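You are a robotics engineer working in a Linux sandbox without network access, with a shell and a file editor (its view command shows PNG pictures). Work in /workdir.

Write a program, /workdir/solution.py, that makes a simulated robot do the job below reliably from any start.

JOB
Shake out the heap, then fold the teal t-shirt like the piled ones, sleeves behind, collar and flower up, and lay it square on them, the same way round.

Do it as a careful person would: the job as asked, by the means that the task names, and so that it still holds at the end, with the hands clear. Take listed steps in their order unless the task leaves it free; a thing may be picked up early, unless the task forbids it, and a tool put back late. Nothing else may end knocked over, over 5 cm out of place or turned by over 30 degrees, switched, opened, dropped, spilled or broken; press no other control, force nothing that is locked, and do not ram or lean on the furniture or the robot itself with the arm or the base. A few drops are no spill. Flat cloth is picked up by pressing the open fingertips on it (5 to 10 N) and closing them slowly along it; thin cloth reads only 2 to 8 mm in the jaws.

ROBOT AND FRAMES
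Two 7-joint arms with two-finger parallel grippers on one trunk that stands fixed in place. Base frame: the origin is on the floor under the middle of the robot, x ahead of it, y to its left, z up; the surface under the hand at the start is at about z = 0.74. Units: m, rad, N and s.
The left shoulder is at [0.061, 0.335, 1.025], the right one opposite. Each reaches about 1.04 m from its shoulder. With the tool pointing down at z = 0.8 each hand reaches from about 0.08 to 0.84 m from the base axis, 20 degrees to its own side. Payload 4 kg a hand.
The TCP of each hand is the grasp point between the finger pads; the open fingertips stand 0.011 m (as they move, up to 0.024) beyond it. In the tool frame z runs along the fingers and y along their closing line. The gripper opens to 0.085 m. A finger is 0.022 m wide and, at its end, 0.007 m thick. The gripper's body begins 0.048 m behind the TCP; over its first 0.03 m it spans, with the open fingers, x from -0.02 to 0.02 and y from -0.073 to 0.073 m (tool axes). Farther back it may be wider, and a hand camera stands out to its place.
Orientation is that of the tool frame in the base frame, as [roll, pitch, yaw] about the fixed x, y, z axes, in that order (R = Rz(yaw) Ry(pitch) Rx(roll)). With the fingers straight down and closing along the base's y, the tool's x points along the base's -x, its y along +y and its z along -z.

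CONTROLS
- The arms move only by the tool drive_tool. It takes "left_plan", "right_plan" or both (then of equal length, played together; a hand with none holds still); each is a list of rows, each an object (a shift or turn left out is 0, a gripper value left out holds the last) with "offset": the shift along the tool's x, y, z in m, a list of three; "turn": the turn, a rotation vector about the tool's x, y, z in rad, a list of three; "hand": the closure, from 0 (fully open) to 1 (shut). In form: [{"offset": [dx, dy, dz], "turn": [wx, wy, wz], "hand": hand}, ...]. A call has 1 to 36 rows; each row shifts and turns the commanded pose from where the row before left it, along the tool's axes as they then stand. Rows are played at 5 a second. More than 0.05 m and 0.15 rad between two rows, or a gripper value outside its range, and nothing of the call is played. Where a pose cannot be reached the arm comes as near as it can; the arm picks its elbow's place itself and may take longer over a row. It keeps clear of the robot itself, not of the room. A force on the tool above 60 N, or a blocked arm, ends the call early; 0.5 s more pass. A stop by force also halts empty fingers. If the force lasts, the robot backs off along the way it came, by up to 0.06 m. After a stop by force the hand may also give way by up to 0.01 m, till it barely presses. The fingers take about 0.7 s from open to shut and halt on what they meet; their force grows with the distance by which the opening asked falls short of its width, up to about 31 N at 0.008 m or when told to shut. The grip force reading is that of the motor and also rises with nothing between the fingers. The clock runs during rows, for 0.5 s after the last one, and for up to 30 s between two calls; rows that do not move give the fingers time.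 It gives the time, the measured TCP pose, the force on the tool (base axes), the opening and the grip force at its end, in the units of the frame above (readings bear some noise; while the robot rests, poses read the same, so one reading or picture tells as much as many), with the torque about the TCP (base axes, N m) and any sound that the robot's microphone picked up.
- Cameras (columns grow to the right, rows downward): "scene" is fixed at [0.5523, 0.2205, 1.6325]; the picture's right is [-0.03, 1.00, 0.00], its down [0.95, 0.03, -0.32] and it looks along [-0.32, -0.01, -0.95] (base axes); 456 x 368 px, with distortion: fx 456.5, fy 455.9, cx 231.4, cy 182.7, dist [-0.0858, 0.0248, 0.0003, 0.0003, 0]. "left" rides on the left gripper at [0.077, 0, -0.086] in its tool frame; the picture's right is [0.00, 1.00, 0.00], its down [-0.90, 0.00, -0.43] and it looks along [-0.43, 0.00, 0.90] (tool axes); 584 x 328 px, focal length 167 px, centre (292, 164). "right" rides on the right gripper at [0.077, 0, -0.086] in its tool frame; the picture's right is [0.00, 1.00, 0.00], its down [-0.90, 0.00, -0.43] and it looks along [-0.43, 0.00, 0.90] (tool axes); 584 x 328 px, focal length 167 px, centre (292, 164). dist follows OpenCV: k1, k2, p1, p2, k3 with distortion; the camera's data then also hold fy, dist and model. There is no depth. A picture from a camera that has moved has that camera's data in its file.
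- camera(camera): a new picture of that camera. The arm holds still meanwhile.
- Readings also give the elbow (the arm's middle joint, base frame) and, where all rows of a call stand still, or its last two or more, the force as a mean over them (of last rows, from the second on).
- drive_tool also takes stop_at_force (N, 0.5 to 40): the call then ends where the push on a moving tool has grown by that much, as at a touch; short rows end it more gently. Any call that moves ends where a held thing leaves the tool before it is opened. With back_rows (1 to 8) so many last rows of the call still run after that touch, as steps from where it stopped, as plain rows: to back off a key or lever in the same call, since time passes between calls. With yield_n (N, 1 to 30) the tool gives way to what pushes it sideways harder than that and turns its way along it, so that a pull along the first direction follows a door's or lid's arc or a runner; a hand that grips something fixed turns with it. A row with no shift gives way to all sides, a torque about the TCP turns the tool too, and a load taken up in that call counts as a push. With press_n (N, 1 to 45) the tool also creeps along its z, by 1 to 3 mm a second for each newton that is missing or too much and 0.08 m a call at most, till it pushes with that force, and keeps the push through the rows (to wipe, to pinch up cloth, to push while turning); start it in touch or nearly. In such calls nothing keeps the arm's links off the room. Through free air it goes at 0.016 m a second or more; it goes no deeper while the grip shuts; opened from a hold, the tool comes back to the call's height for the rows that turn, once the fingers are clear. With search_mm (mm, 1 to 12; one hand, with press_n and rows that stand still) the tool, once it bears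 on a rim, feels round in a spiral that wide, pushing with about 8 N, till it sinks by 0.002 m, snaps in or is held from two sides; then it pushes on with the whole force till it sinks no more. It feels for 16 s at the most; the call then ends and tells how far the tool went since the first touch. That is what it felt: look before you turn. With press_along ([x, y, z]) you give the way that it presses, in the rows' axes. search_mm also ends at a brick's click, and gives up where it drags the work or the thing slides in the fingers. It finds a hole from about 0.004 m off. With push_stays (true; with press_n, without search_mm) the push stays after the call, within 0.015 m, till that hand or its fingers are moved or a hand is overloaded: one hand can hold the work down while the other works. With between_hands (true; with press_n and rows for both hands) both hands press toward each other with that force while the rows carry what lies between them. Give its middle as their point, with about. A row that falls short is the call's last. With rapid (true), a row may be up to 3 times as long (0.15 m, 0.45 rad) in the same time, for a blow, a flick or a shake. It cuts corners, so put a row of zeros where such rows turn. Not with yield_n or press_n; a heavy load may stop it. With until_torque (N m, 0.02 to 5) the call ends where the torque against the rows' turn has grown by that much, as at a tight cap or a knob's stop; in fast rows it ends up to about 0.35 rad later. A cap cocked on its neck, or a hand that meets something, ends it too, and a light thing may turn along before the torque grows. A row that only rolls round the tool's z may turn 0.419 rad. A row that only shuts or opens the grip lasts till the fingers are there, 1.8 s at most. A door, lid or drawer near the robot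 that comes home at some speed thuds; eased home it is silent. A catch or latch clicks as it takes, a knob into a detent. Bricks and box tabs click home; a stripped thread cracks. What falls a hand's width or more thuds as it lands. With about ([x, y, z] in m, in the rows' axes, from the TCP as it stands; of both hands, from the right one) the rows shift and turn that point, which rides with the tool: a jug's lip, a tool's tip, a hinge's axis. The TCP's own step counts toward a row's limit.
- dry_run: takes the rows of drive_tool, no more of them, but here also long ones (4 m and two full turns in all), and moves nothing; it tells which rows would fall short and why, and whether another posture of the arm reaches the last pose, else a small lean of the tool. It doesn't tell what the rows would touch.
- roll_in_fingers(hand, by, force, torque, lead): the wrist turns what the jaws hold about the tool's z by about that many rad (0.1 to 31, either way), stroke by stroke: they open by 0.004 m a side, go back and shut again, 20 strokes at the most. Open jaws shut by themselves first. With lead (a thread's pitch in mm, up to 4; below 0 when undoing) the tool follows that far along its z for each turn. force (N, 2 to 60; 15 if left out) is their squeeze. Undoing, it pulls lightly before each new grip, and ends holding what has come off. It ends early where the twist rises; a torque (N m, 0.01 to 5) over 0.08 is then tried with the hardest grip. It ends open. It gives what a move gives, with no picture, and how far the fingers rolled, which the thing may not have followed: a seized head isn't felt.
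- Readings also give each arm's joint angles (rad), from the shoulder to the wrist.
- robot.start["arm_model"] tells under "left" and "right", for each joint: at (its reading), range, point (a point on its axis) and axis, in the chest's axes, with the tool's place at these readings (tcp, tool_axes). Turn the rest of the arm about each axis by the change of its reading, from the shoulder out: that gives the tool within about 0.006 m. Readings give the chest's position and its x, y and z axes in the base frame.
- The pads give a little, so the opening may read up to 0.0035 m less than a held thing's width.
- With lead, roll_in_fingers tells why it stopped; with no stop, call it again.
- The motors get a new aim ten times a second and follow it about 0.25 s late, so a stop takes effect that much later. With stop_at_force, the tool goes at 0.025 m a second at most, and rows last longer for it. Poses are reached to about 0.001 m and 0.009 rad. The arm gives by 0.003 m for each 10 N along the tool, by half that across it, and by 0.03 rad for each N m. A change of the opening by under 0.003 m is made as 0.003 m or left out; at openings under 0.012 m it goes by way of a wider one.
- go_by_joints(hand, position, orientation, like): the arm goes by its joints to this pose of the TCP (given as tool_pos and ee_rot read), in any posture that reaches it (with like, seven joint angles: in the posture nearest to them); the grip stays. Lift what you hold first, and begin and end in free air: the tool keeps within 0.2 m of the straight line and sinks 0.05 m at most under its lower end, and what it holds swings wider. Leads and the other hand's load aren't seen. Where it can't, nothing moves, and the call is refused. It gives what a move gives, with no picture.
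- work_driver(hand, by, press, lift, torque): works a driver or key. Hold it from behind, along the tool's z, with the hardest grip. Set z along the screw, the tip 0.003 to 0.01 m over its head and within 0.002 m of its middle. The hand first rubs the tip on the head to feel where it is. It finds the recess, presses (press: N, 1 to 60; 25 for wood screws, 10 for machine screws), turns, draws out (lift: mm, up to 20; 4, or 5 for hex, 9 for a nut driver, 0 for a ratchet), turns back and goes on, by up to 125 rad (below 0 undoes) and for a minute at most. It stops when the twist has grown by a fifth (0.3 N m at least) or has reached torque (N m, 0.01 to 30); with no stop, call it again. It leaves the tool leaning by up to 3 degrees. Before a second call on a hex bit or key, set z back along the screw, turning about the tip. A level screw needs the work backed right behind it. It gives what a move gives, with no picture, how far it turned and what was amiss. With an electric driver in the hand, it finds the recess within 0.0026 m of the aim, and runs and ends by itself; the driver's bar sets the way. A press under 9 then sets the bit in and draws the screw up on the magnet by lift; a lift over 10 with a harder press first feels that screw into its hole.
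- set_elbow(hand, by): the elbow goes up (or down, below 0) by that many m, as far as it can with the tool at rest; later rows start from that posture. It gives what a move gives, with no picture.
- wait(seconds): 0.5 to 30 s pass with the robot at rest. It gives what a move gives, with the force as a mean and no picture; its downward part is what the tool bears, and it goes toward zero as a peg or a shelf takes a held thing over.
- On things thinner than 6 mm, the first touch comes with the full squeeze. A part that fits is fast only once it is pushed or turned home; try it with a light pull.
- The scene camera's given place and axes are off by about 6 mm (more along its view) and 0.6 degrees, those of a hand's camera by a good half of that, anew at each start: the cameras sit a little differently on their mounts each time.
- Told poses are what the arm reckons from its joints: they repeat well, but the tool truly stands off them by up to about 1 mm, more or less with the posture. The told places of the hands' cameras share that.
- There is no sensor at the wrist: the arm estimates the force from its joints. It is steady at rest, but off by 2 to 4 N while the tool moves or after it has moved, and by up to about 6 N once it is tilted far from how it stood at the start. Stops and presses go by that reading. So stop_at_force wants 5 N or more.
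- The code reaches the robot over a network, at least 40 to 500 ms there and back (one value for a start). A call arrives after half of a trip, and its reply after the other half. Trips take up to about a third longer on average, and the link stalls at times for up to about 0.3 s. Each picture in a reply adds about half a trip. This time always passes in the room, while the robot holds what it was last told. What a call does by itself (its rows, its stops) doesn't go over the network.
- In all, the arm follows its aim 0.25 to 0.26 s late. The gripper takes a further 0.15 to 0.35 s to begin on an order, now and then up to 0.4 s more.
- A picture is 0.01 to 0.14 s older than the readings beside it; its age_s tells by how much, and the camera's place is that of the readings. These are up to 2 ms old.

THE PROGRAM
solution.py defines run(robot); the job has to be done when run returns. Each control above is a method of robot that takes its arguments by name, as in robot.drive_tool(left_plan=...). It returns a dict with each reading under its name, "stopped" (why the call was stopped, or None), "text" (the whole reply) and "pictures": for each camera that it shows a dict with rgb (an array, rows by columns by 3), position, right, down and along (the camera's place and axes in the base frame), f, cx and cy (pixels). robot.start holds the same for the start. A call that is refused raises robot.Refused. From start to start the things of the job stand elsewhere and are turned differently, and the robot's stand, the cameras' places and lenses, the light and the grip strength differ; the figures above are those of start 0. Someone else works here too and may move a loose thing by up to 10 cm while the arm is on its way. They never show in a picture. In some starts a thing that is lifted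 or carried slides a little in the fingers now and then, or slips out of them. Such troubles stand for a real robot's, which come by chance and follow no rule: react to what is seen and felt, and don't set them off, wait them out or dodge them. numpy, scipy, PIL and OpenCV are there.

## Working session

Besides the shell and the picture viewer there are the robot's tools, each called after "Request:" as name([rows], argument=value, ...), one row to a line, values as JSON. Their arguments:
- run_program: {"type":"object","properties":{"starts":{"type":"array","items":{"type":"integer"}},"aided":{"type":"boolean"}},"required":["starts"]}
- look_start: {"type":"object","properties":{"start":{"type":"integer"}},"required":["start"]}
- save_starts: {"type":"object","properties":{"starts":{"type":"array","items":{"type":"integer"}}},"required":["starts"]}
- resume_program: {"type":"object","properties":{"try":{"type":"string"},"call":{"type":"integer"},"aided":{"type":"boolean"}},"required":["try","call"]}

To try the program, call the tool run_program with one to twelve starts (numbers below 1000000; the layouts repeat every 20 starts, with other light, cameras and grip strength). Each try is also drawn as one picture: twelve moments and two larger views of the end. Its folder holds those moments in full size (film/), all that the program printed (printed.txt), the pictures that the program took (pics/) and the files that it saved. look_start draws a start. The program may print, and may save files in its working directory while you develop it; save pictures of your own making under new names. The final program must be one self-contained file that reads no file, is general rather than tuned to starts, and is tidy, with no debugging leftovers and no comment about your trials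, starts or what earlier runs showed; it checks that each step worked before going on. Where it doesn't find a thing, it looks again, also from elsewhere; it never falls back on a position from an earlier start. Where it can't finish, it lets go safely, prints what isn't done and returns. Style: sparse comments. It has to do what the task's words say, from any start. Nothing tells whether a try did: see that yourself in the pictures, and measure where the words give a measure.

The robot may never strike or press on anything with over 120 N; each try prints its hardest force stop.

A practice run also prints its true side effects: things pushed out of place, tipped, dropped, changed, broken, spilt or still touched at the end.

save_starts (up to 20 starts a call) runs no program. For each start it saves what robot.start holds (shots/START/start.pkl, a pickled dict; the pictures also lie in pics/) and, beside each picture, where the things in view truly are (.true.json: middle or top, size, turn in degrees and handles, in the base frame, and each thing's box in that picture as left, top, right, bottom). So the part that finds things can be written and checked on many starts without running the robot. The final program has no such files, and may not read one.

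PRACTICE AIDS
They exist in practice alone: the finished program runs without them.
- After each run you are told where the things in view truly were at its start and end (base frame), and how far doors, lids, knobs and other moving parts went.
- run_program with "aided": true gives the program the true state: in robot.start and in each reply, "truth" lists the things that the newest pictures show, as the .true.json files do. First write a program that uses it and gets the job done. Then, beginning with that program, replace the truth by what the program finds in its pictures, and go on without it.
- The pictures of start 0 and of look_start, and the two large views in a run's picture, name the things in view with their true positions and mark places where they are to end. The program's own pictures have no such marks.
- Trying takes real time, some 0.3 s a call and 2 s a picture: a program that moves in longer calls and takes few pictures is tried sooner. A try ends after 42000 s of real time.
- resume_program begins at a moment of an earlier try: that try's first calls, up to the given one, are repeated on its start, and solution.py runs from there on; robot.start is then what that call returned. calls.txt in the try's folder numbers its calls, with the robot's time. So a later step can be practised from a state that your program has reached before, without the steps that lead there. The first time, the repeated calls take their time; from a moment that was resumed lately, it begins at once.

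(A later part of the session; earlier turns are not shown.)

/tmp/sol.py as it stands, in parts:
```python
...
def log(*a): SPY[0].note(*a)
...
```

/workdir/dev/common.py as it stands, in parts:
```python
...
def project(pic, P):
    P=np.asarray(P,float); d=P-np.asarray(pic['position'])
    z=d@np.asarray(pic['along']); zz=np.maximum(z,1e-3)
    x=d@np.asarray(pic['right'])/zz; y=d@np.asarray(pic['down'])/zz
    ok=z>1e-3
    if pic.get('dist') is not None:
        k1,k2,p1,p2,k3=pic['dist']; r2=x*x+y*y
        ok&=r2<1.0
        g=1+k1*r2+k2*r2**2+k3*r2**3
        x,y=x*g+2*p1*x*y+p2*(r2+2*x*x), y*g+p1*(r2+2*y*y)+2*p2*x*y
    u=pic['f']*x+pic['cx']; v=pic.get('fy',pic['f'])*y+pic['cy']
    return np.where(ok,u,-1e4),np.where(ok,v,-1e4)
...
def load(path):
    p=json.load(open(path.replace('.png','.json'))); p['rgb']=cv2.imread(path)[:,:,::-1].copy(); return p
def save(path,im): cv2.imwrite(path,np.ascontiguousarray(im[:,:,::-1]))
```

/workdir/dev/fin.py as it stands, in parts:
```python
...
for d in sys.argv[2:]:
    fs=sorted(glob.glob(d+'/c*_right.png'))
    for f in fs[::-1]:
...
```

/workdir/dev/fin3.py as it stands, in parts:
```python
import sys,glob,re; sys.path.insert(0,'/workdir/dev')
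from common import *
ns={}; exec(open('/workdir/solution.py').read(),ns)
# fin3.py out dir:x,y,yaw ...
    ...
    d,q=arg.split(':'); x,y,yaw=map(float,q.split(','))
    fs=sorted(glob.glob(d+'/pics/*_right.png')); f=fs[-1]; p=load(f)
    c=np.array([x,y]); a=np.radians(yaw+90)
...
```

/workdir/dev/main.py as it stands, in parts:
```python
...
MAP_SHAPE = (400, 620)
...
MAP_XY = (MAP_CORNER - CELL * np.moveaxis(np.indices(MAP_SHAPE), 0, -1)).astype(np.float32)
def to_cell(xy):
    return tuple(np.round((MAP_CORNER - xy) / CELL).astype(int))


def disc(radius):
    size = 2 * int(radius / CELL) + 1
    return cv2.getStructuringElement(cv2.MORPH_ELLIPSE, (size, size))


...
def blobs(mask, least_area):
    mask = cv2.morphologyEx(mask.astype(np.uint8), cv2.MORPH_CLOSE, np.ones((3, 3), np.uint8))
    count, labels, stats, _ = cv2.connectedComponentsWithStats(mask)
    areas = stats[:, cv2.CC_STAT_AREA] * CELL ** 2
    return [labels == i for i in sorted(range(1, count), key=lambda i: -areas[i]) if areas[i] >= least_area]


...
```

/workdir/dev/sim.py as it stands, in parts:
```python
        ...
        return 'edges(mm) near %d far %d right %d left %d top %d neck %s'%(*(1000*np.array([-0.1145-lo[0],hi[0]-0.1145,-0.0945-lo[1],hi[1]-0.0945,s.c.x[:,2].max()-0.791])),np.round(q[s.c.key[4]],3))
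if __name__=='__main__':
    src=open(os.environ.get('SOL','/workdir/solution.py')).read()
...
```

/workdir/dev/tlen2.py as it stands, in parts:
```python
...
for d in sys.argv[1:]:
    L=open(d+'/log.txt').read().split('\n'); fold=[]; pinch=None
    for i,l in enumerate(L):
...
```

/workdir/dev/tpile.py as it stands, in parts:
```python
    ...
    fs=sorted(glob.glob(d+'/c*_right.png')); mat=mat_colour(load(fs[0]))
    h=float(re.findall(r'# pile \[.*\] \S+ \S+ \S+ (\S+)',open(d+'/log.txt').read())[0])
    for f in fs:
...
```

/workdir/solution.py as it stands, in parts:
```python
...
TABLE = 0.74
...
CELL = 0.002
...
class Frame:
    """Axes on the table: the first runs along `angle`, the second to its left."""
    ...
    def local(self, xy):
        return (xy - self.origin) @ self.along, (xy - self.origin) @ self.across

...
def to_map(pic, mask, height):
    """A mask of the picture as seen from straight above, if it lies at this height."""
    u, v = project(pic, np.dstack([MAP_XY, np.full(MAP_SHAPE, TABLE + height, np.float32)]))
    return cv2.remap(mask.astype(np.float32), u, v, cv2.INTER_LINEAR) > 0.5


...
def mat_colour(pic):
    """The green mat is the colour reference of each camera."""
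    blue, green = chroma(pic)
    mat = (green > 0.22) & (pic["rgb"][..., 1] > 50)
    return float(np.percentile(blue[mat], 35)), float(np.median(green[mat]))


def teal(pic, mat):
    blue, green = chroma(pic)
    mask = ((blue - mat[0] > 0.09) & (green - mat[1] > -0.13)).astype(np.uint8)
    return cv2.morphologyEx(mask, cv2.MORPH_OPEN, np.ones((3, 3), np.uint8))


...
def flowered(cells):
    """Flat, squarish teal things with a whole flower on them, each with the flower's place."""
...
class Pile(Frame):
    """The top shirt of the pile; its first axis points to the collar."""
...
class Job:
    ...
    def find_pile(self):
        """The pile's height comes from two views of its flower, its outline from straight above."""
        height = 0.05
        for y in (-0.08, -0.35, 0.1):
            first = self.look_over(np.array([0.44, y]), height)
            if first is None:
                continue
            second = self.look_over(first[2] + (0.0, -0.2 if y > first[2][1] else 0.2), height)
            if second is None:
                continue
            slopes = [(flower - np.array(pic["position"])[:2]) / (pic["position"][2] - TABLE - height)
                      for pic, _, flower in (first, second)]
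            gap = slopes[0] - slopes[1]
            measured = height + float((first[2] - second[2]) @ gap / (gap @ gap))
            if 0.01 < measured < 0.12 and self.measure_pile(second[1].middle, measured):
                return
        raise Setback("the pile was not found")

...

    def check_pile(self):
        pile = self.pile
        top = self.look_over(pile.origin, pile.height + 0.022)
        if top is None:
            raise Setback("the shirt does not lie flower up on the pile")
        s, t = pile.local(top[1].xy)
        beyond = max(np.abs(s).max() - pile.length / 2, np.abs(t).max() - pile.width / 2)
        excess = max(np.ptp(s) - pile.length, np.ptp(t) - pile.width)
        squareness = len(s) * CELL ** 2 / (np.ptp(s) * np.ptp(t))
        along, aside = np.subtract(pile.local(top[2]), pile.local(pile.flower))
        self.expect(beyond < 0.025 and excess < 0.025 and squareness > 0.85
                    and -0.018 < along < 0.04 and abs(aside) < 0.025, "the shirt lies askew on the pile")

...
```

```bash
cd /workdir; ls -d runs/*; cat > dev/ends.py <<'E'
import sys,glob,re,os; sys.path.insert(0,'/workdir/dev')
from common import load
import numpy as np, cv2
ns={}; exec(open('/workdir/solution.py').read(),ns); globals().update({k:v for k,v in ns.items() if not k.startswith('__')})
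def height(fs,mat):
    a,b=load(fs[2]),load(fs[3]); h=0.05
    r=[flowered(to_map(p,teal(p,mat),h))[0][1] for p in (a,b)]
    sl=[(f-np.array(p['position'])[:2])/(p['position'][2]-TABLE-h) for p,f in zip((a,b),r)]
    g=sl[0]-sl[1]; return h+float((r[0]-r[1])@g/(g@g))
def pairs(d):
    fs=sorted(glob.glob(d+'/c*_right.png'))
    if fs and os.path.exists(d+'/log.txt'):
        mat=mat_colour(load(fs[0])); m=re.findall(r'# pile \[.*\] \S+ \S+ \S+ (\S+)',open(d+'/log.txt').read())
        if not m: return
        h=float(m[0]); last=None
        for f in fs:
            p=load(f)
            if 'measure_pile' in p.get('tag',''): last=f
            if 'check_pile' in p.get('tag','') and last: yield mat,h,last,f
    elif os.path.isdir(d+'/pics') and not fs:
        fs=sorted(glob.glob(d+'/pics/*_right.png')); mat=mat_colour(load(fs[1])); h=height(fs,mat)
        over=[f for f in fs if abs(load(f)['along'][0]+0.148)<0.02 and abs(load(f)['position'][2]-1.144)<0.005][3:]
        for m,c in zip(over[::2],over[1::2]): yield mat,h,m,c
if __name__=='__main__':
    ims=[]
    for d in sys.argv[2:]:
        for mat,h,m,c in pairs(d):
            p=load(m); pile=Pile(*flowered(to_map(p,teal(p,mat),h))[0],h)
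            p=load(c); fl=flowered(to_map(p,teal(p,mat),h+0.022))
            if not fl: print(d,c[-13:],'none'); continue
            pa,f=fl[0]; s,t=pile.local(pa.xy)
            beyond = max(np.abs(s).max() - pile.length / 2, np.abs(t).max() - pile.width / 2)
            excess = max(np.ptp(s) - pile.length, np.ptp(t) - pile.width)
            sq=len(s)*CELL**2/np.ptp(s)/np.ptp(t)
            rect=cv2.minAreaRect(pa.xy.astype('f4')); own=len(s)*CELL**2/rect[1][0]/rect[1][1]; ang=(rect[2]-np.degrees(pile.angle)+45)%90-45
            al,aside=np.subtract(pile.local(f),pile.local(pile.flower))
            s2,t2=Frame(pile.origin,pile.angle+np.radians(ang)).local(pa.xy); st=np.arange(-0.08,0.081,0.01)
            out=[(k*t2).max()-np.median([(k*t2)[np.abs(s2-x)<0.005].max() for x in st]) for k in (1,-1)]
            print(d[5:],c[-13:-10],f'beyond {beyond:.3f} excess {excess:.3f} sq {sq:.3f} own {own:.3f} ang {ang:5.1f} along {al:6.3f} aside {aside:6.3f} out {max(out):.3f} size {np.ptp(s2):.3f} {np.ptp(t2):.3f}')
            res=0.001; S,T=np.meshgrid(np.arange(0.14,-0.14,-res),np.arange(0.125,-0.125,-res),indexing='ij')
            P=pile.origin+S[...,None]*pile.along+T[...,None]*pile.across; U,V=project(p,np.dstack([P,np.full_like(S,TABLE+h+0.022)]))
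            im=cv2.remap(p['rgb'],U,V,cv2.INTER_CUBIC); im=np.clip(im*(135/np.percentile(im[100:200,90:180,1],40)),0,255).astype('u1')
            cv2.putText(im,d[5:].replace('start','')+f' {sq:.2f} {own:.2f} {max(out)*1000:.0f}',(4,14),0,0.5,(255,255,255),1); ims.append(im)
    while len(ims)%6: ims.append(ims[0]*0)
    cv2.imwrite(sys.argv[1],np.vstack([np.hstack(ims[i:i+6]) for i in range(0,len(ims),6)])[...,::-1])
E
python3 dev/ends.py /tmp/a.png runs/01[0-6]_start*; python3 - <<'E'
import cv2,numpy as np
ims=[]
for s,n in ((207,134),(216,207),(201,540)):
    im=cv2.imread(f'/workdir/runs/016_start{s}/pics/{n}_right.png')[85:220,232:352]
    ims.append(cv2.resize(im,None,fx=4.2,fy=4.2,interpolation=cv2.INTER_CUBIC))
cv2.imwrite('/tmp/b.png',np.hstack(ims))
E
```

```text
runs/003_start0
runs/004_start0
runs/004_start1
runs/004_start14
runs/004_start19
runs/004_start2
runs/004_start3
runs/004_start4
runs/004_start5
runs/004_start6
runs/004_start7
runs/004_start8
runs/004_start9
runs/005_start0
runs/005_start1
runs/005_start2
runs/005_start3
runs/005_start7
runs/005_start9
runs/006_start0
runs/006_start1
runs/006_start2
runs/007_start3
runs/007_start5
runs/007_start7
runs/008_start0
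runs/008_start1
runs/008_start3
runs/008_start6
runs/008_start7
runs/008_start9
runs/009_start12
runs/009_start13
runs/009_start2
runs/009_start4
runs/009_start5
runs/009_start8
runs/011_start110
runs/011_start111
runs/011_start115
runs/011_start116
runs/011_start117
runs/011_start118
runs/013_start100
runs/013_start101
runs/013_start103
runs/013_start107
runs/013_start114
runs/013_start119
runs/014_start202
runs/014_start204
runs/014_start205
runs/014_start206
runs/014_start208
runs/014_start209
runs/015_start122
runs/015_start130
runs/015_start131
runs/015_start132
runs/015_start133
runs/015_start135
runs/016_start200
runs/016_start201
runs/016_start203
runs/016_start207
runs/016_start214
runs/016_start216
011_start110 133 beyond 0.011 excess 0.017 sq 0.886 own 0.894 ang   3.8 along  0.012 aside  0.011 out 0.005 size 0.232 0.184
011_start111 152 beyond 0.007 excess 0.012 sq 0.896 own 0.907 ang  -3.4 along  0.019 aside -0.003 out 0.006 size 0.225 0.188
011_start115 150 beyond 0.031 excess 0.035 sq 0.823 own 0.826 ang  -0.5 along  0.036 aside -0.001 out 0.018 size 0.245 0.214
011_start116 134 beyond 0.016 excess 0.009 sq 0.910 own 0.922 ang  -2.5 along  0.015 aside  0.010 out 0.003 size 0.221 0.190
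011_start117 134 beyond 0.023 excess 0.035 sq 0.838 own 0.855 ang  -3.1 along  0.016 aside -0.002 out 0.011 size 0.239 0.214
011_start118 133 beyond 0.012 excess 0.013 sq 0.881 own 0.897 ang   2.8 along  0.006 aside  0.015 out 0.006 size 0.218 0.192
013_start100 154 beyond 0.024 excess 0.024 sq 0.875 own 0.890 ang  -3.4 along  0.027 aside -0.014 out 0.005 size 0.239 0.185
013_start101 133 beyond 0.011 excess 0.008 sq 0.861 own 0.890 ang   4.7 along -0.004 aside  0.004 out 0.004 size 0.219 0.188
013_start103 135 beyond 0.011 excess 0.016 sq 0.903 own 0.906 ang   1.1 along  0.017 aside -0.005 out 0.004 size 0.232 0.194
013_start107 118 beyond 0.016 excess 0.025 sq 0.893 own 0.899 ang  -2.4 along  0.020 aside -0.005 out 0.006 size 0.240 0.190
013_start114 118 beyond 0.010 excess 0.015 sq 0.881 own 0.886 ang  -0.9 along  0.010 aside -0.003 out 0.010 size 0.222 0.196
013_start119 133 beyond 0.008 excess 0.010 sq 0.869 own 0.876 ang   2.8 along  0.015 aside -0.002 out 0.012 size 0.218 0.192
014_start202 105 beyond 0.021 excess 0.020 sq 0.839 own 0.860 ang   3.3 along  0.004 aside -0.004 out 0.010 size 0.222 0.193
014_start204 105 beyond 0.008 excess 0.006 sq 0.907 own 0.917 ang  -2.1 along  0.017 aside -0.006 out 0.005 size 0.221 0.182
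014_start205 105 beyond 0.015 excess 0.005 sq 0.871 own 0.872 ang  -0.3 along -0.013 aside -0.008 out 0.007 size 0.221 0.180
014_start206 117 beyond 0.007 excess 0.012 sq 0.879 own 0.900 ang  -3.8 along  0.007 aside -0.007 out 0.003 size 0.226 0.188
014_start208 105 beyond 0.010 excess 0.012 sq 0.918 own 0.920 ang   0.8 along  0.012 aside -0.012 out 0.004 size 0.228 0.184
014_start209 093 beyond 0.008 excess 0.013 sq 0.883 own 0.899 ang  -2.8 along  0.007 aside -0.012 out 0.004 size 0.228 0.185
015_start122 137 beyond 0.015 excess 0.009 sq 0.877 own 0.883 ang   2.7 along  0.013 aside  0.006 out 0.006 size 0.223 0.190
015_start122 305 beyond 0.010 excess -0.000 sq 0.912 own 0.918 ang  -1.1 along -0.004 aside  0.007 out 0.005 size 0.214 0.178
015_start130 105 beyond 0.012 excess 0.012 sq 0.877 own 0.898 ang   3.7 along -0.009 aside  0.008 out 0.005 size 0.217 0.194
015_start130 224 beyond 0.006 excess -0.005 sq 0.911 own 0.913 ang   0.8 along -0.004 aside -0.001 out 0.006 size 0.210 0.171
015_start131 092 beyond 0.013 excess 0.019 sq 0.874 own 0.882 ang   4.6 along  0.018 aside  0.001 out 0.005 size 0.232 0.200
015_start132 092 beyond 0.009 excess 0.008 sq 0.912 own 0.917 ang  -0.7 along -0.004 aside  0.006 out 0.004 size 0.213 0.189
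015_start132 198 beyond 0.013 excess 0.007 sq 0.872 own 0.890 ang   4.2 along -0.001 aside  0.011 out 0.005 size 0.218 0.184
015_start133 105 beyond 0.020 excess 0.012 sq 0.906 own 0.911 ang   0.6 along  0.015 aside -0.021 out 0.008 size 0.224 0.192
015_start133 212 beyond 0.027 excess 0.032 sq 0.884 own 0.896 ang   3.1 along  0.031 aside -0.014 out 0.008 size 0.246 0.174
015_start135 172 beyond 0.004 excess 0.007 sq 0.888 own 0.908 ang   2.9 along  0.013 aside -0.027 out 0.005 size 0.221 0.173
015_start135 321 beyond 0.006 excess 0.011 sq 0.893 own 0.903 ang   2.5 along  0.011 aside -0.007 out 0.006 size 0.212 0.193
016_start200 159 beyond 0.005 excess 0.001 sq 0.895 own 0.920 ang   2.8 along  0.008 aside -0.002 out 0.005 size 0.215 0.174
016_start201 132 beyond 0.006 excess 0.011 sq 0.839 own 0.914 ang   5.8 along  0.013 aside -0.004 out 0.002 size 0.225 0.178
016_start201 282 beyond 0.015 excess 0.017 sq 0.839 own 0.854 ang   2.2 along  0.022 aside -0.003 out 0.009 size 0.233 0.187
016_start201 540 beyond 0.014 excess 0.011 sq 0.866 own 0.892 ang   4.1 along -0.000 aside  0.009 out 0.007 size 0.214 0.191
016_start203 118 beyond 0.002 excess 0.001 sq 0.894 own 0.904 ang  -3.6 along  0.007 aside  0.003 out 0.005 size 0.213 0.178
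016_start207 134 beyond 0.017 excess 0.022 sq 0.858 own 0.862 ang  -0.7 along  0.008 aside  0.001 out 0.013 size 0.213 0.204
016_start214 133 beyond 0.010 excess 0.007 sq 0.871 own 0.882 ang  -1.9 along  0.026 aside  0.002 out 0.012 size 0.216 0.188
016_start216 207 beyond 0.008 excess 0.002 sq 0.880 own 0.884 ang  -4.1 along  0.018 aside -0.013 out 0.009 size 0.210 0.184
```

View /tmp/a.png

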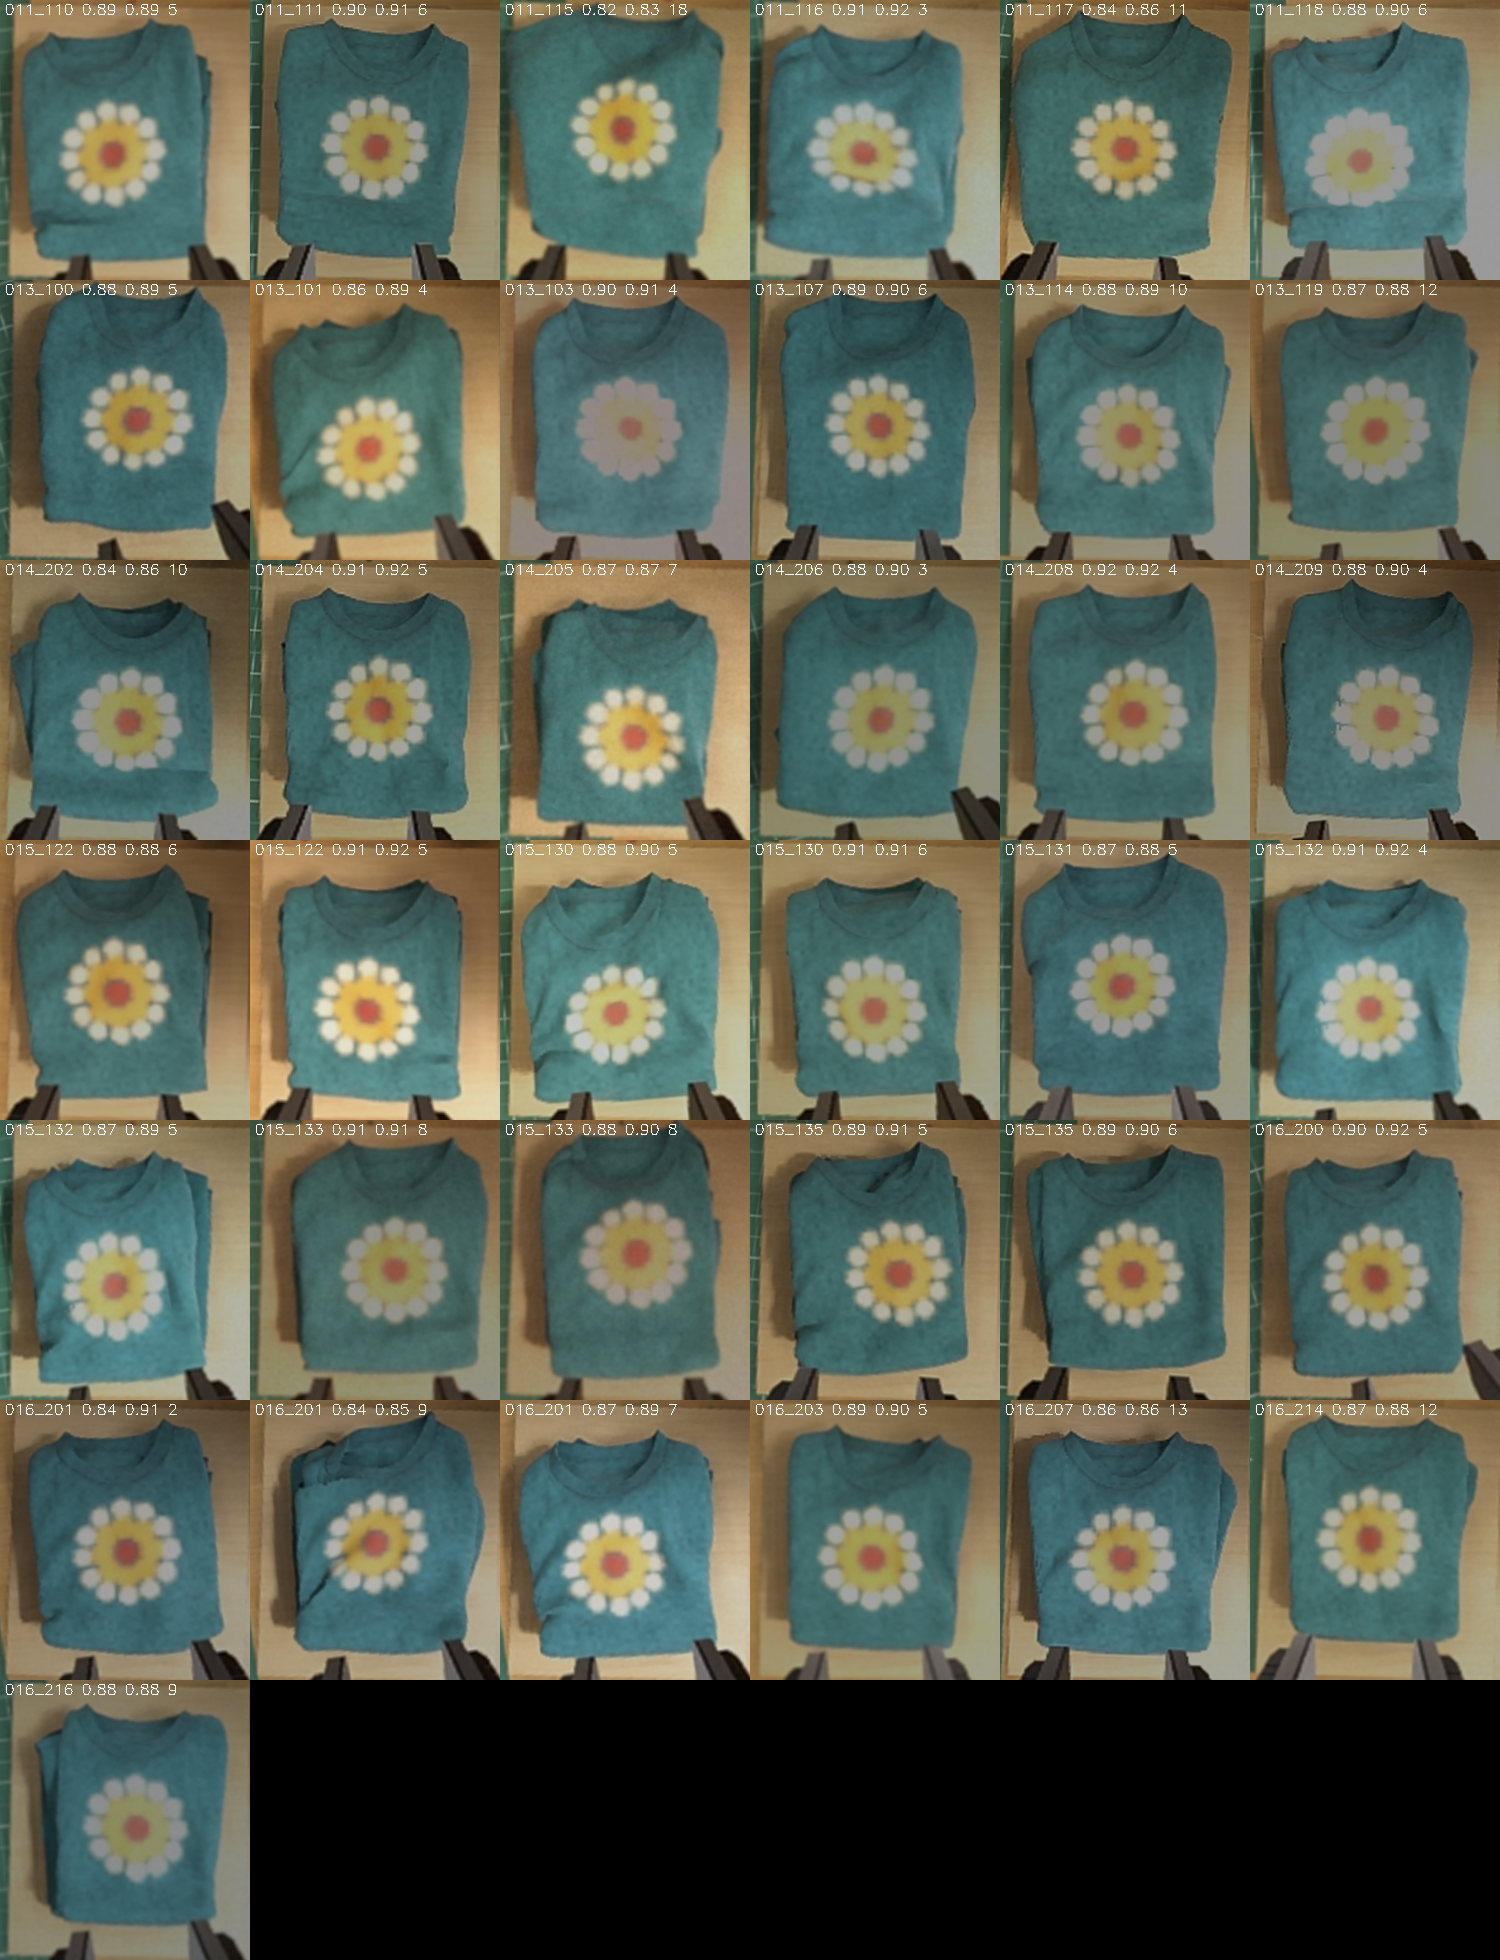

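View /tmp/b.png

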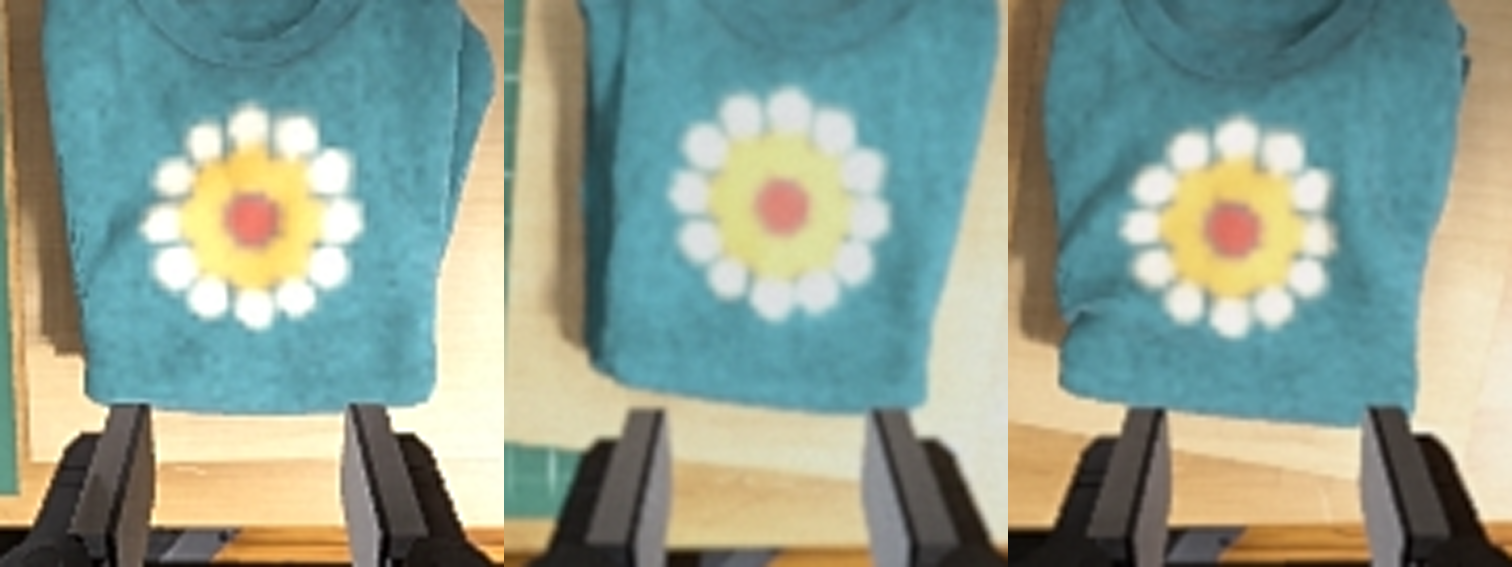

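```bash
cd /workdir; cat > dev/crease.py <<'E'
import sys; sys.path.insert(0,'/workdir/dev')
from ends import *
ims=[]
for d in sys.argv[2:]:
    for mat,h,m,c in pairs(d):
        p=load(m); top=flowered(to_map(p,teal(p,mat),h))[0]; pile=Pile(*top,h)
        def rough(p,pa,hh):
            u,v=project(p,np.dstack([MAP_XY,np.full(MAP_SHAPE,TABLE+hh,np.float32)]))
            light=cv2.remap(np.log(p['rgb'][...,1].astype('f4')+4),u,v,cv2.INTER_LINEAR)
            zone=cv2.erode(pa.teal.astype('u1'),disc(0.01))>0
            s,t=pile.local(MAP_XY); zone&=s<s[pa.mask].max()-0.075
            w=zone.astype('f4'); sm=lambda k:cv2.GaussianBlur(light*w,(0,0),k)/np.maximum(cv2.GaussianBlur(w,(0,0),k),1e-3)
            r=(sm(1.5)-sm(6))*zone
            return r,zone,light
        r0,z0,_=rough(p,top[0],h)
        p=load(c); fl=flowered(to_map(p,teal(p,mat),h+0.022))
        if not fl: continue
        r,z,light=rough(p,fl[0][0],h+0.022)
        hole=blobs(fl[0][0].mask&~fl[0][0].teal,0.004)[0]; q=MAP_XY[hole]; ev=np.sqrt(np.linalg.eigvalsh(np.cov(q.T)))
        print(d[5:],c[-13:-10],f'pile {np.percentile(np.abs(r0[z0]),98):.3f} shirt {np.percentile(np.abs(r[z]),98):.3f} rms {r[z].std():.3f} flower {ev[0]/ev[1]:.3f}')
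        i,j=to_cell(pile.origin); im=np.clip(128+r[i-70:i+70,j-62:j+63]*800,0,255).astype('u1'); im=cv2.resize(im,None,fx=2,fy=2); im=np.dstack([im]*3)
        cv2.putText(im,d[5:].replace('start','')+f' {np.percentile(np.abs(r[z]),98):.3f} {ev[0]/ev[1]:.2f}',(4,14),0,0.5,(255,255,255),1); ims.append(im)
while len(ims)%6: ims.append(ims[0]*0)
cv2.imwrite(sys.argv[1],np.vstack([np.hstack(ims[i:i+6]) for i in range(0,len(ims),6)])[...,::-1])
E
python3 dev/crease.py /tmp/a.png runs/01[0-6]_start*
python3 - <<'E'
import sys,glob; sys.path.insert(0,'/workdir/dev')
from common import load
for d in sorted(glob.glob('/workdir/runs/01[135]_start*')):
    for f in sorted(glob.glob(d+'/c*_right.png')):
        p=load(f)
        if 'check_pile' in p.get('tag',''):
            t=[t for t in p.get('truth') or [] if t['name']=='teal t-shirt']
            if t: print(d[-12:],f[-13:-10],{k:v for k,v in t[0].items() if k in('top_z','size','lies_open','centre','yaw')})
E
```

```text
011_start110 133 pile 0.036 shirt 0.112 rms 0.035 flower 0.956
011_start111 152 pile 0.036 shirt 0.048 rms 0.019 flower 0.970
011_start115 150 pile 0.038 shirt 0.044 rms 0.018 flower 0.976
011_start116 134 pile 0.038 shirt 0.067 rms 0.027 flower 0.825
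011_start117 134 pile 0.042 shirt 0.056 rms 0.021 flower 0.962
011_start118 133 pile 0.041 shirt 0.056 rms 0.023 flower 0.907
013_start100 154 pile 0.046 shirt 0.045 rms 0.021 flower 0.918
013_start101 133 pile 0.039 shirt 0.089 rms 0.036 flower 0.941
013_start103 135 pile 0.036 shirt 0.051 rms 0.019 flower 0.953
013_start107 118 pile 0.041 shirt 0.044 rms 0.018 flower 0.926
013_start114 118 pile 0.037 shirt 0.062 rms 0.026 flower 0.965
013_start119 133 pile 0.036 shirt 0.048 rms 0.020 flower 0.942
014_start202 105 pile 0.041 shirt 0.102 rms 0.039 flower 0.960
014_start204 105 pile 0.041 shirt 0.078 rms 0.029 flower 0.969
014_start205 105 pile 0.040 shirt 0.049 rms 0.021 flower 0.975
014_start206 117 pile 0.040 shirt 0.041 rms 0.018 flower 0.940
014_start208 105 pile 0.036 shirt 0.043 rms 0.017 flower 0.966
014_start209 093 pile 0.042 shirt 0.050 rms 0.020 flower 0.940
015_start122 137 pile 0.046 shirt 0.047 rms 0.021 flower 0.962
015_start122 305 pile 0.048 shirt 0.068 rms 0.030 flower 0.950
015_start130 105 pile 0.037 shirt 0.093 rms 0.036 flower 0.915
015_start130 224 pile 0.037 shirt 0.048 rms 0.021 flower 0.924
015_start131 092 pile 0.036 shirt 0.053 rms 0.023 flower 0.938
015_start132 092 pile 0.041 shirt 0.137 rms 0.043 flower 0.969
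015_start132 198 pile 0.040 shirt 0.094 rms 0.036 flower 0.954
015_start133 105 pile 0.034 shirt 0.071 rms 0.026 flower 0.977
015_start133 212 pile 0.038 shirt 0.049 rms 0.022 flower 0.976
015_start135 172 pile 0.038 shirt 0.098 rms 0.036 flower 0.954
015_start135 321 pile 0.039 shirt 0.074 rms 0.032 flower 0.994
016_start200 159 pile 0.038 shirt 0.054 rms 0.020 flower 0.995
016_start201 132 pile 0.039 shirt 0.071 rms 0.029 flower 0.987
016_start201 282 pile 0.041 shirt 0.115 rms 0.043 flower 0.889
016_start201 540 pile 0.040 shirt 0.102 rms 0.034 flower 0.986
016_start203 118 pile 0.036 shirt 0.052 rms 0.022 flower 0.962
016_start207 134 pile 0.044 shirt 0.064 rms 0.027 flower 0.963
016_start214 133 pile 0.035 shirt 0.052 rms 0.021 flower 0.982
016_start216 207 pile 0.034 shirt 0.140 rms 0.041 flower 0.944
011_start110 133 {'centre': [0.427, -0.171, 0.804], 'top_z': 0.827, 'lies_open': 0.29}
011_start111 152 {'centre': [0.408, -0.2, 0.805], 'top_z': 0.83, 'lies_open': 0.29}
011_start115 150 {'centre': [0.439, -0.154, 0.802], 'top_z': 0.827, 'lies_open': 0.33}
011_start116 134 {'centre': [0.414, -0.14, 0.805], 'top_z': 0.831, 'lies_open': 0.29}
011_start117 134 {'centre': [0.422, -0.216, 0.802], 'top_z': 0.825, 'lies_open': 0.33}
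011_start118 133 {'centre': [0.411, -0.179, 0.804], 'top_z': 0.826, 'lies_open': 0.28}
013_start100 154 {'centre': [0.435, -0.136, 0.807], 'top_z': 0.829, 'lies_open': 0.29}
013_start101 133 {'centre': [0.405, -0.24, 0.806], 'top_z': 0.835, 'lies_open': 0.27}
013_start103 135 {'centre': [0.409, -0.253, 0.805], 'top_z': 0.828, 'lies_open': 0.3}
013_start107 118 {'centre': [0.41, -0.228, 0.804], 'top_z': 0.825, 'lies_open': 0.3}
013_start114 118 {'centre': [0.382, -0.222, 0.805], 'top_z': 0.832, 'lies_open': 0.29}
013_start119 133 {'centre': [0.41, -0.231, 0.806], 'top_z': 0.83, 'lies_open': 0.27}
015_start122 137 {'centre': [0.428, -0.294, 0.807], 'top_z': 0.835, 'lies_open': 0.28}
015_start122 305 {'centre': [0.423, -0.299, 0.806], 'top_z': 0.83, 'lies_open': 0.27}
015_start130 105 {'centre': [0.422, -0.175, 0.806], 'top_z': 0.832, 'lies_open': 0.27}
015_start130 224 {'centre': [0.426, -0.179, 0.807], 'top_z': 0.831, 'lies_open': 0.24}
015_start131 092 {'centre': [0.408, -0.208, 0.806], 'top_z': 0.834, 'lies_open': 0.29}
015_start132 092 {'centre': [0.429, -0.163, 0.805], 'top_z': 0.833, 'lies_open': 0.28}
015_start132 198 {'centre': [0.428, -0.16, 0.806], 'top_z': 0.829, 'lies_open': 0.25}
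015_start133 105 {'centre': [0.457, -0.186, 0.805], 'top_z': 0.828, 'lies_open': 0.29}
015_start133 212 {'centre': [0.456, -0.176, 0.808], 'top_z': 0.833, 'lies_open': 0.28}
015_start135 172 {'centre': [0.434, -0.156, 0.808], 'top_z': 0.835, 'lies_open': 0.25}
015_start135 321 {'centre': [0.439, -0.159, 0.805], 'top_z': 0.829, 'lies_open': 0.28}
```

View /tmp/a.png

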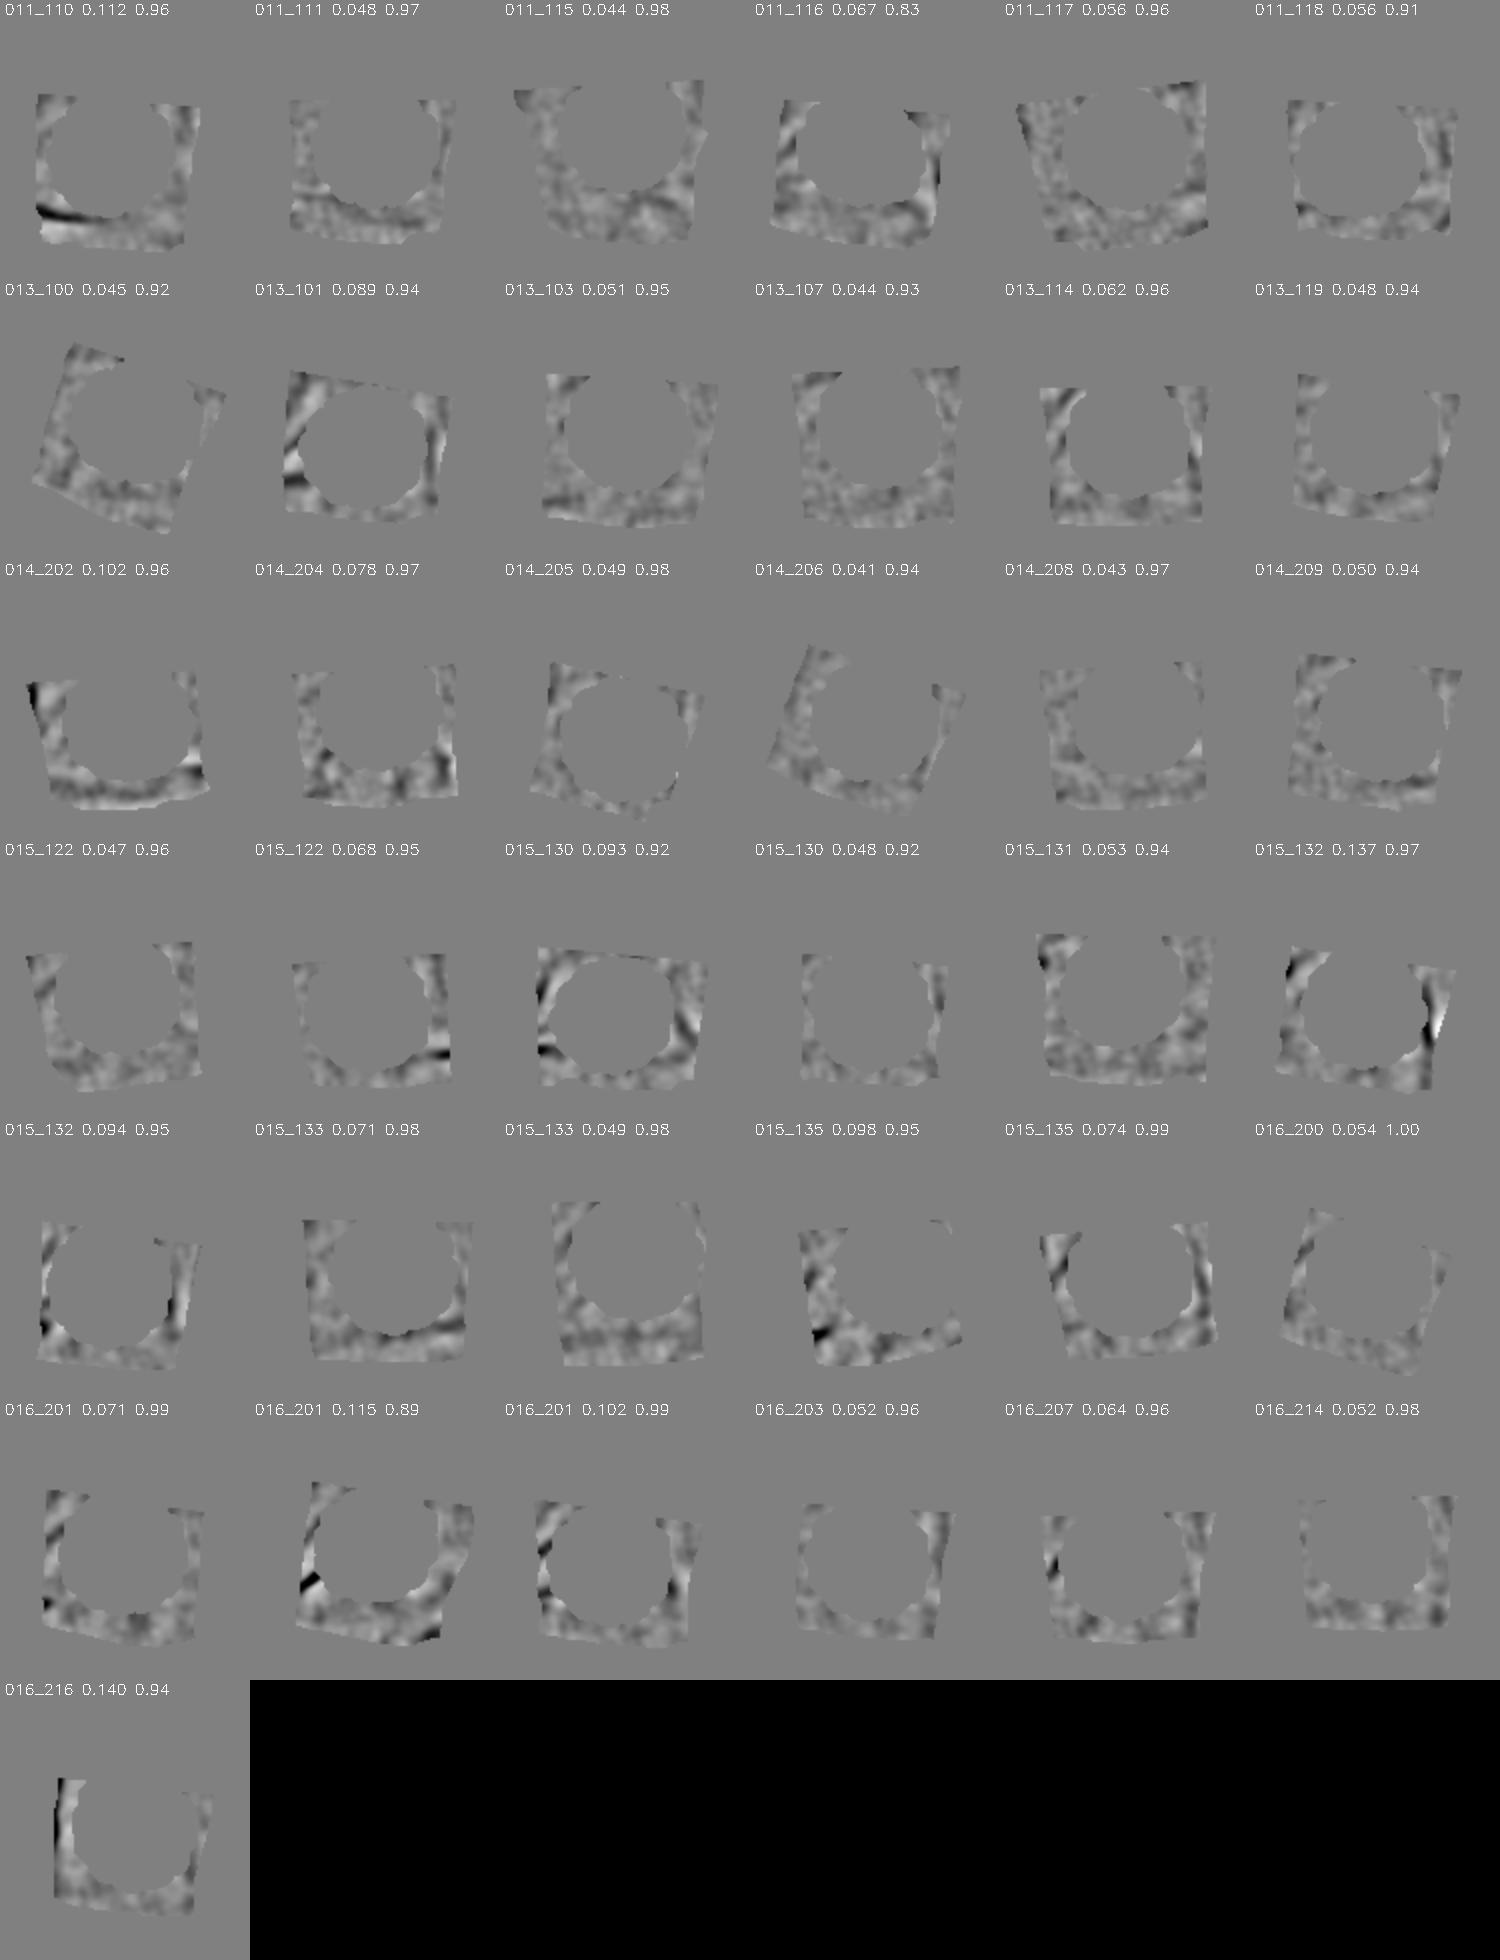

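```bash
cd /workdir; python3 - <<'E'
import sys,glob; sys.path.insert(0,'/workdir/dev')
from common import *
ims=[]
for s,c,yaw,ns in ((216,(0.43,-0.159),-96,None),(207,(0.422,-0.227),-88,None)):
    fs=sorted(glob.glob(f'runs/016_start{s}/pics/*_right.png'))
    over=[f for f in fs if abs(load(f)['along'][0]+0.148)<0.02 and abs(load(f)['position'][2]-1.144)<0.005]
    for f in over[-2:]:
        p=load(f); a=np.radians(yaw+90); c=np.array(c)
        res=0.0006; S,T=np.meshgrid(np.arange(0.14,-0.14,-res),np.arange(0.125,-0.125,-res),indexing='ij'); u=np.array([np.cos(a),np.sin(a)]); v=np.array([-u[1],u[0]])
        P=c+S[...,None]*u+T[...,None]*v; U,V=project(p,np.dstack([P,np.full_like(S,0.795)]))
        im=cv2.remap(p['rgb'],U.astype('f4'),V.astype('f4'),cv2.INTER_CUBIC).astype('f4'); im=np.clip(255*(im/np.percentile(im[...,1],60)*0.62)**0.9,0,255).astype('u1')
        for t in np.arange(-0.12,0.121,0.02):
            x=int((0.125-t)/res); im[:8,x]=255; cv2.putText(im,f'{t*100:.0f}',(x-6,20),0,0.35,(255,255,255))
        ims.append(im)
save('/tmp/a.png',np.hstack(ims))
im=cv2.imread('runs/016_start216/film.png')[660:850,930:1120]; im2=cv2.imread('runs/016_start207/film.png')[640:850,940:1150]
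cv2.imwrite('/tmp/b.png',np.hstack([cv2.resize(i,(760,760),interpolation=cv2.INTER_CUBIC) for i in (im,im2)]))
E
ls runs/016_start216/pics/*left.png | tail -9;  ls runs/016_start207/pics/*left.png | tail -9
```

```text
runs/016_start216/pics/144_left.png
runs/016_start216/pics/155_left.png
runs/016_start216/pics/159_left.png
runs/016_start216/pics/169_left.png
runs/016_start216/pics/172_left.png
runs/016_start216/pics/182_left.png
runs/016_start216/pics/185_left.png
runs/016_start216/pics/192_left.png
runs/016_start216/pics/198_left.png
runs/016_start207/pics/065_left.png
runs/016_start207/pics/078_left.png
runs/016_start207/pics/082_left.png
runs/016_start207/pics/093_left.png
runs/016_start207/pics/097_left.png
runs/016_start207/pics/108_left.png
runs/016_start207/pics/110_left.png
runs/016_start207/pics/119_left.png
runs/016_start207/pics/124_left.png
```

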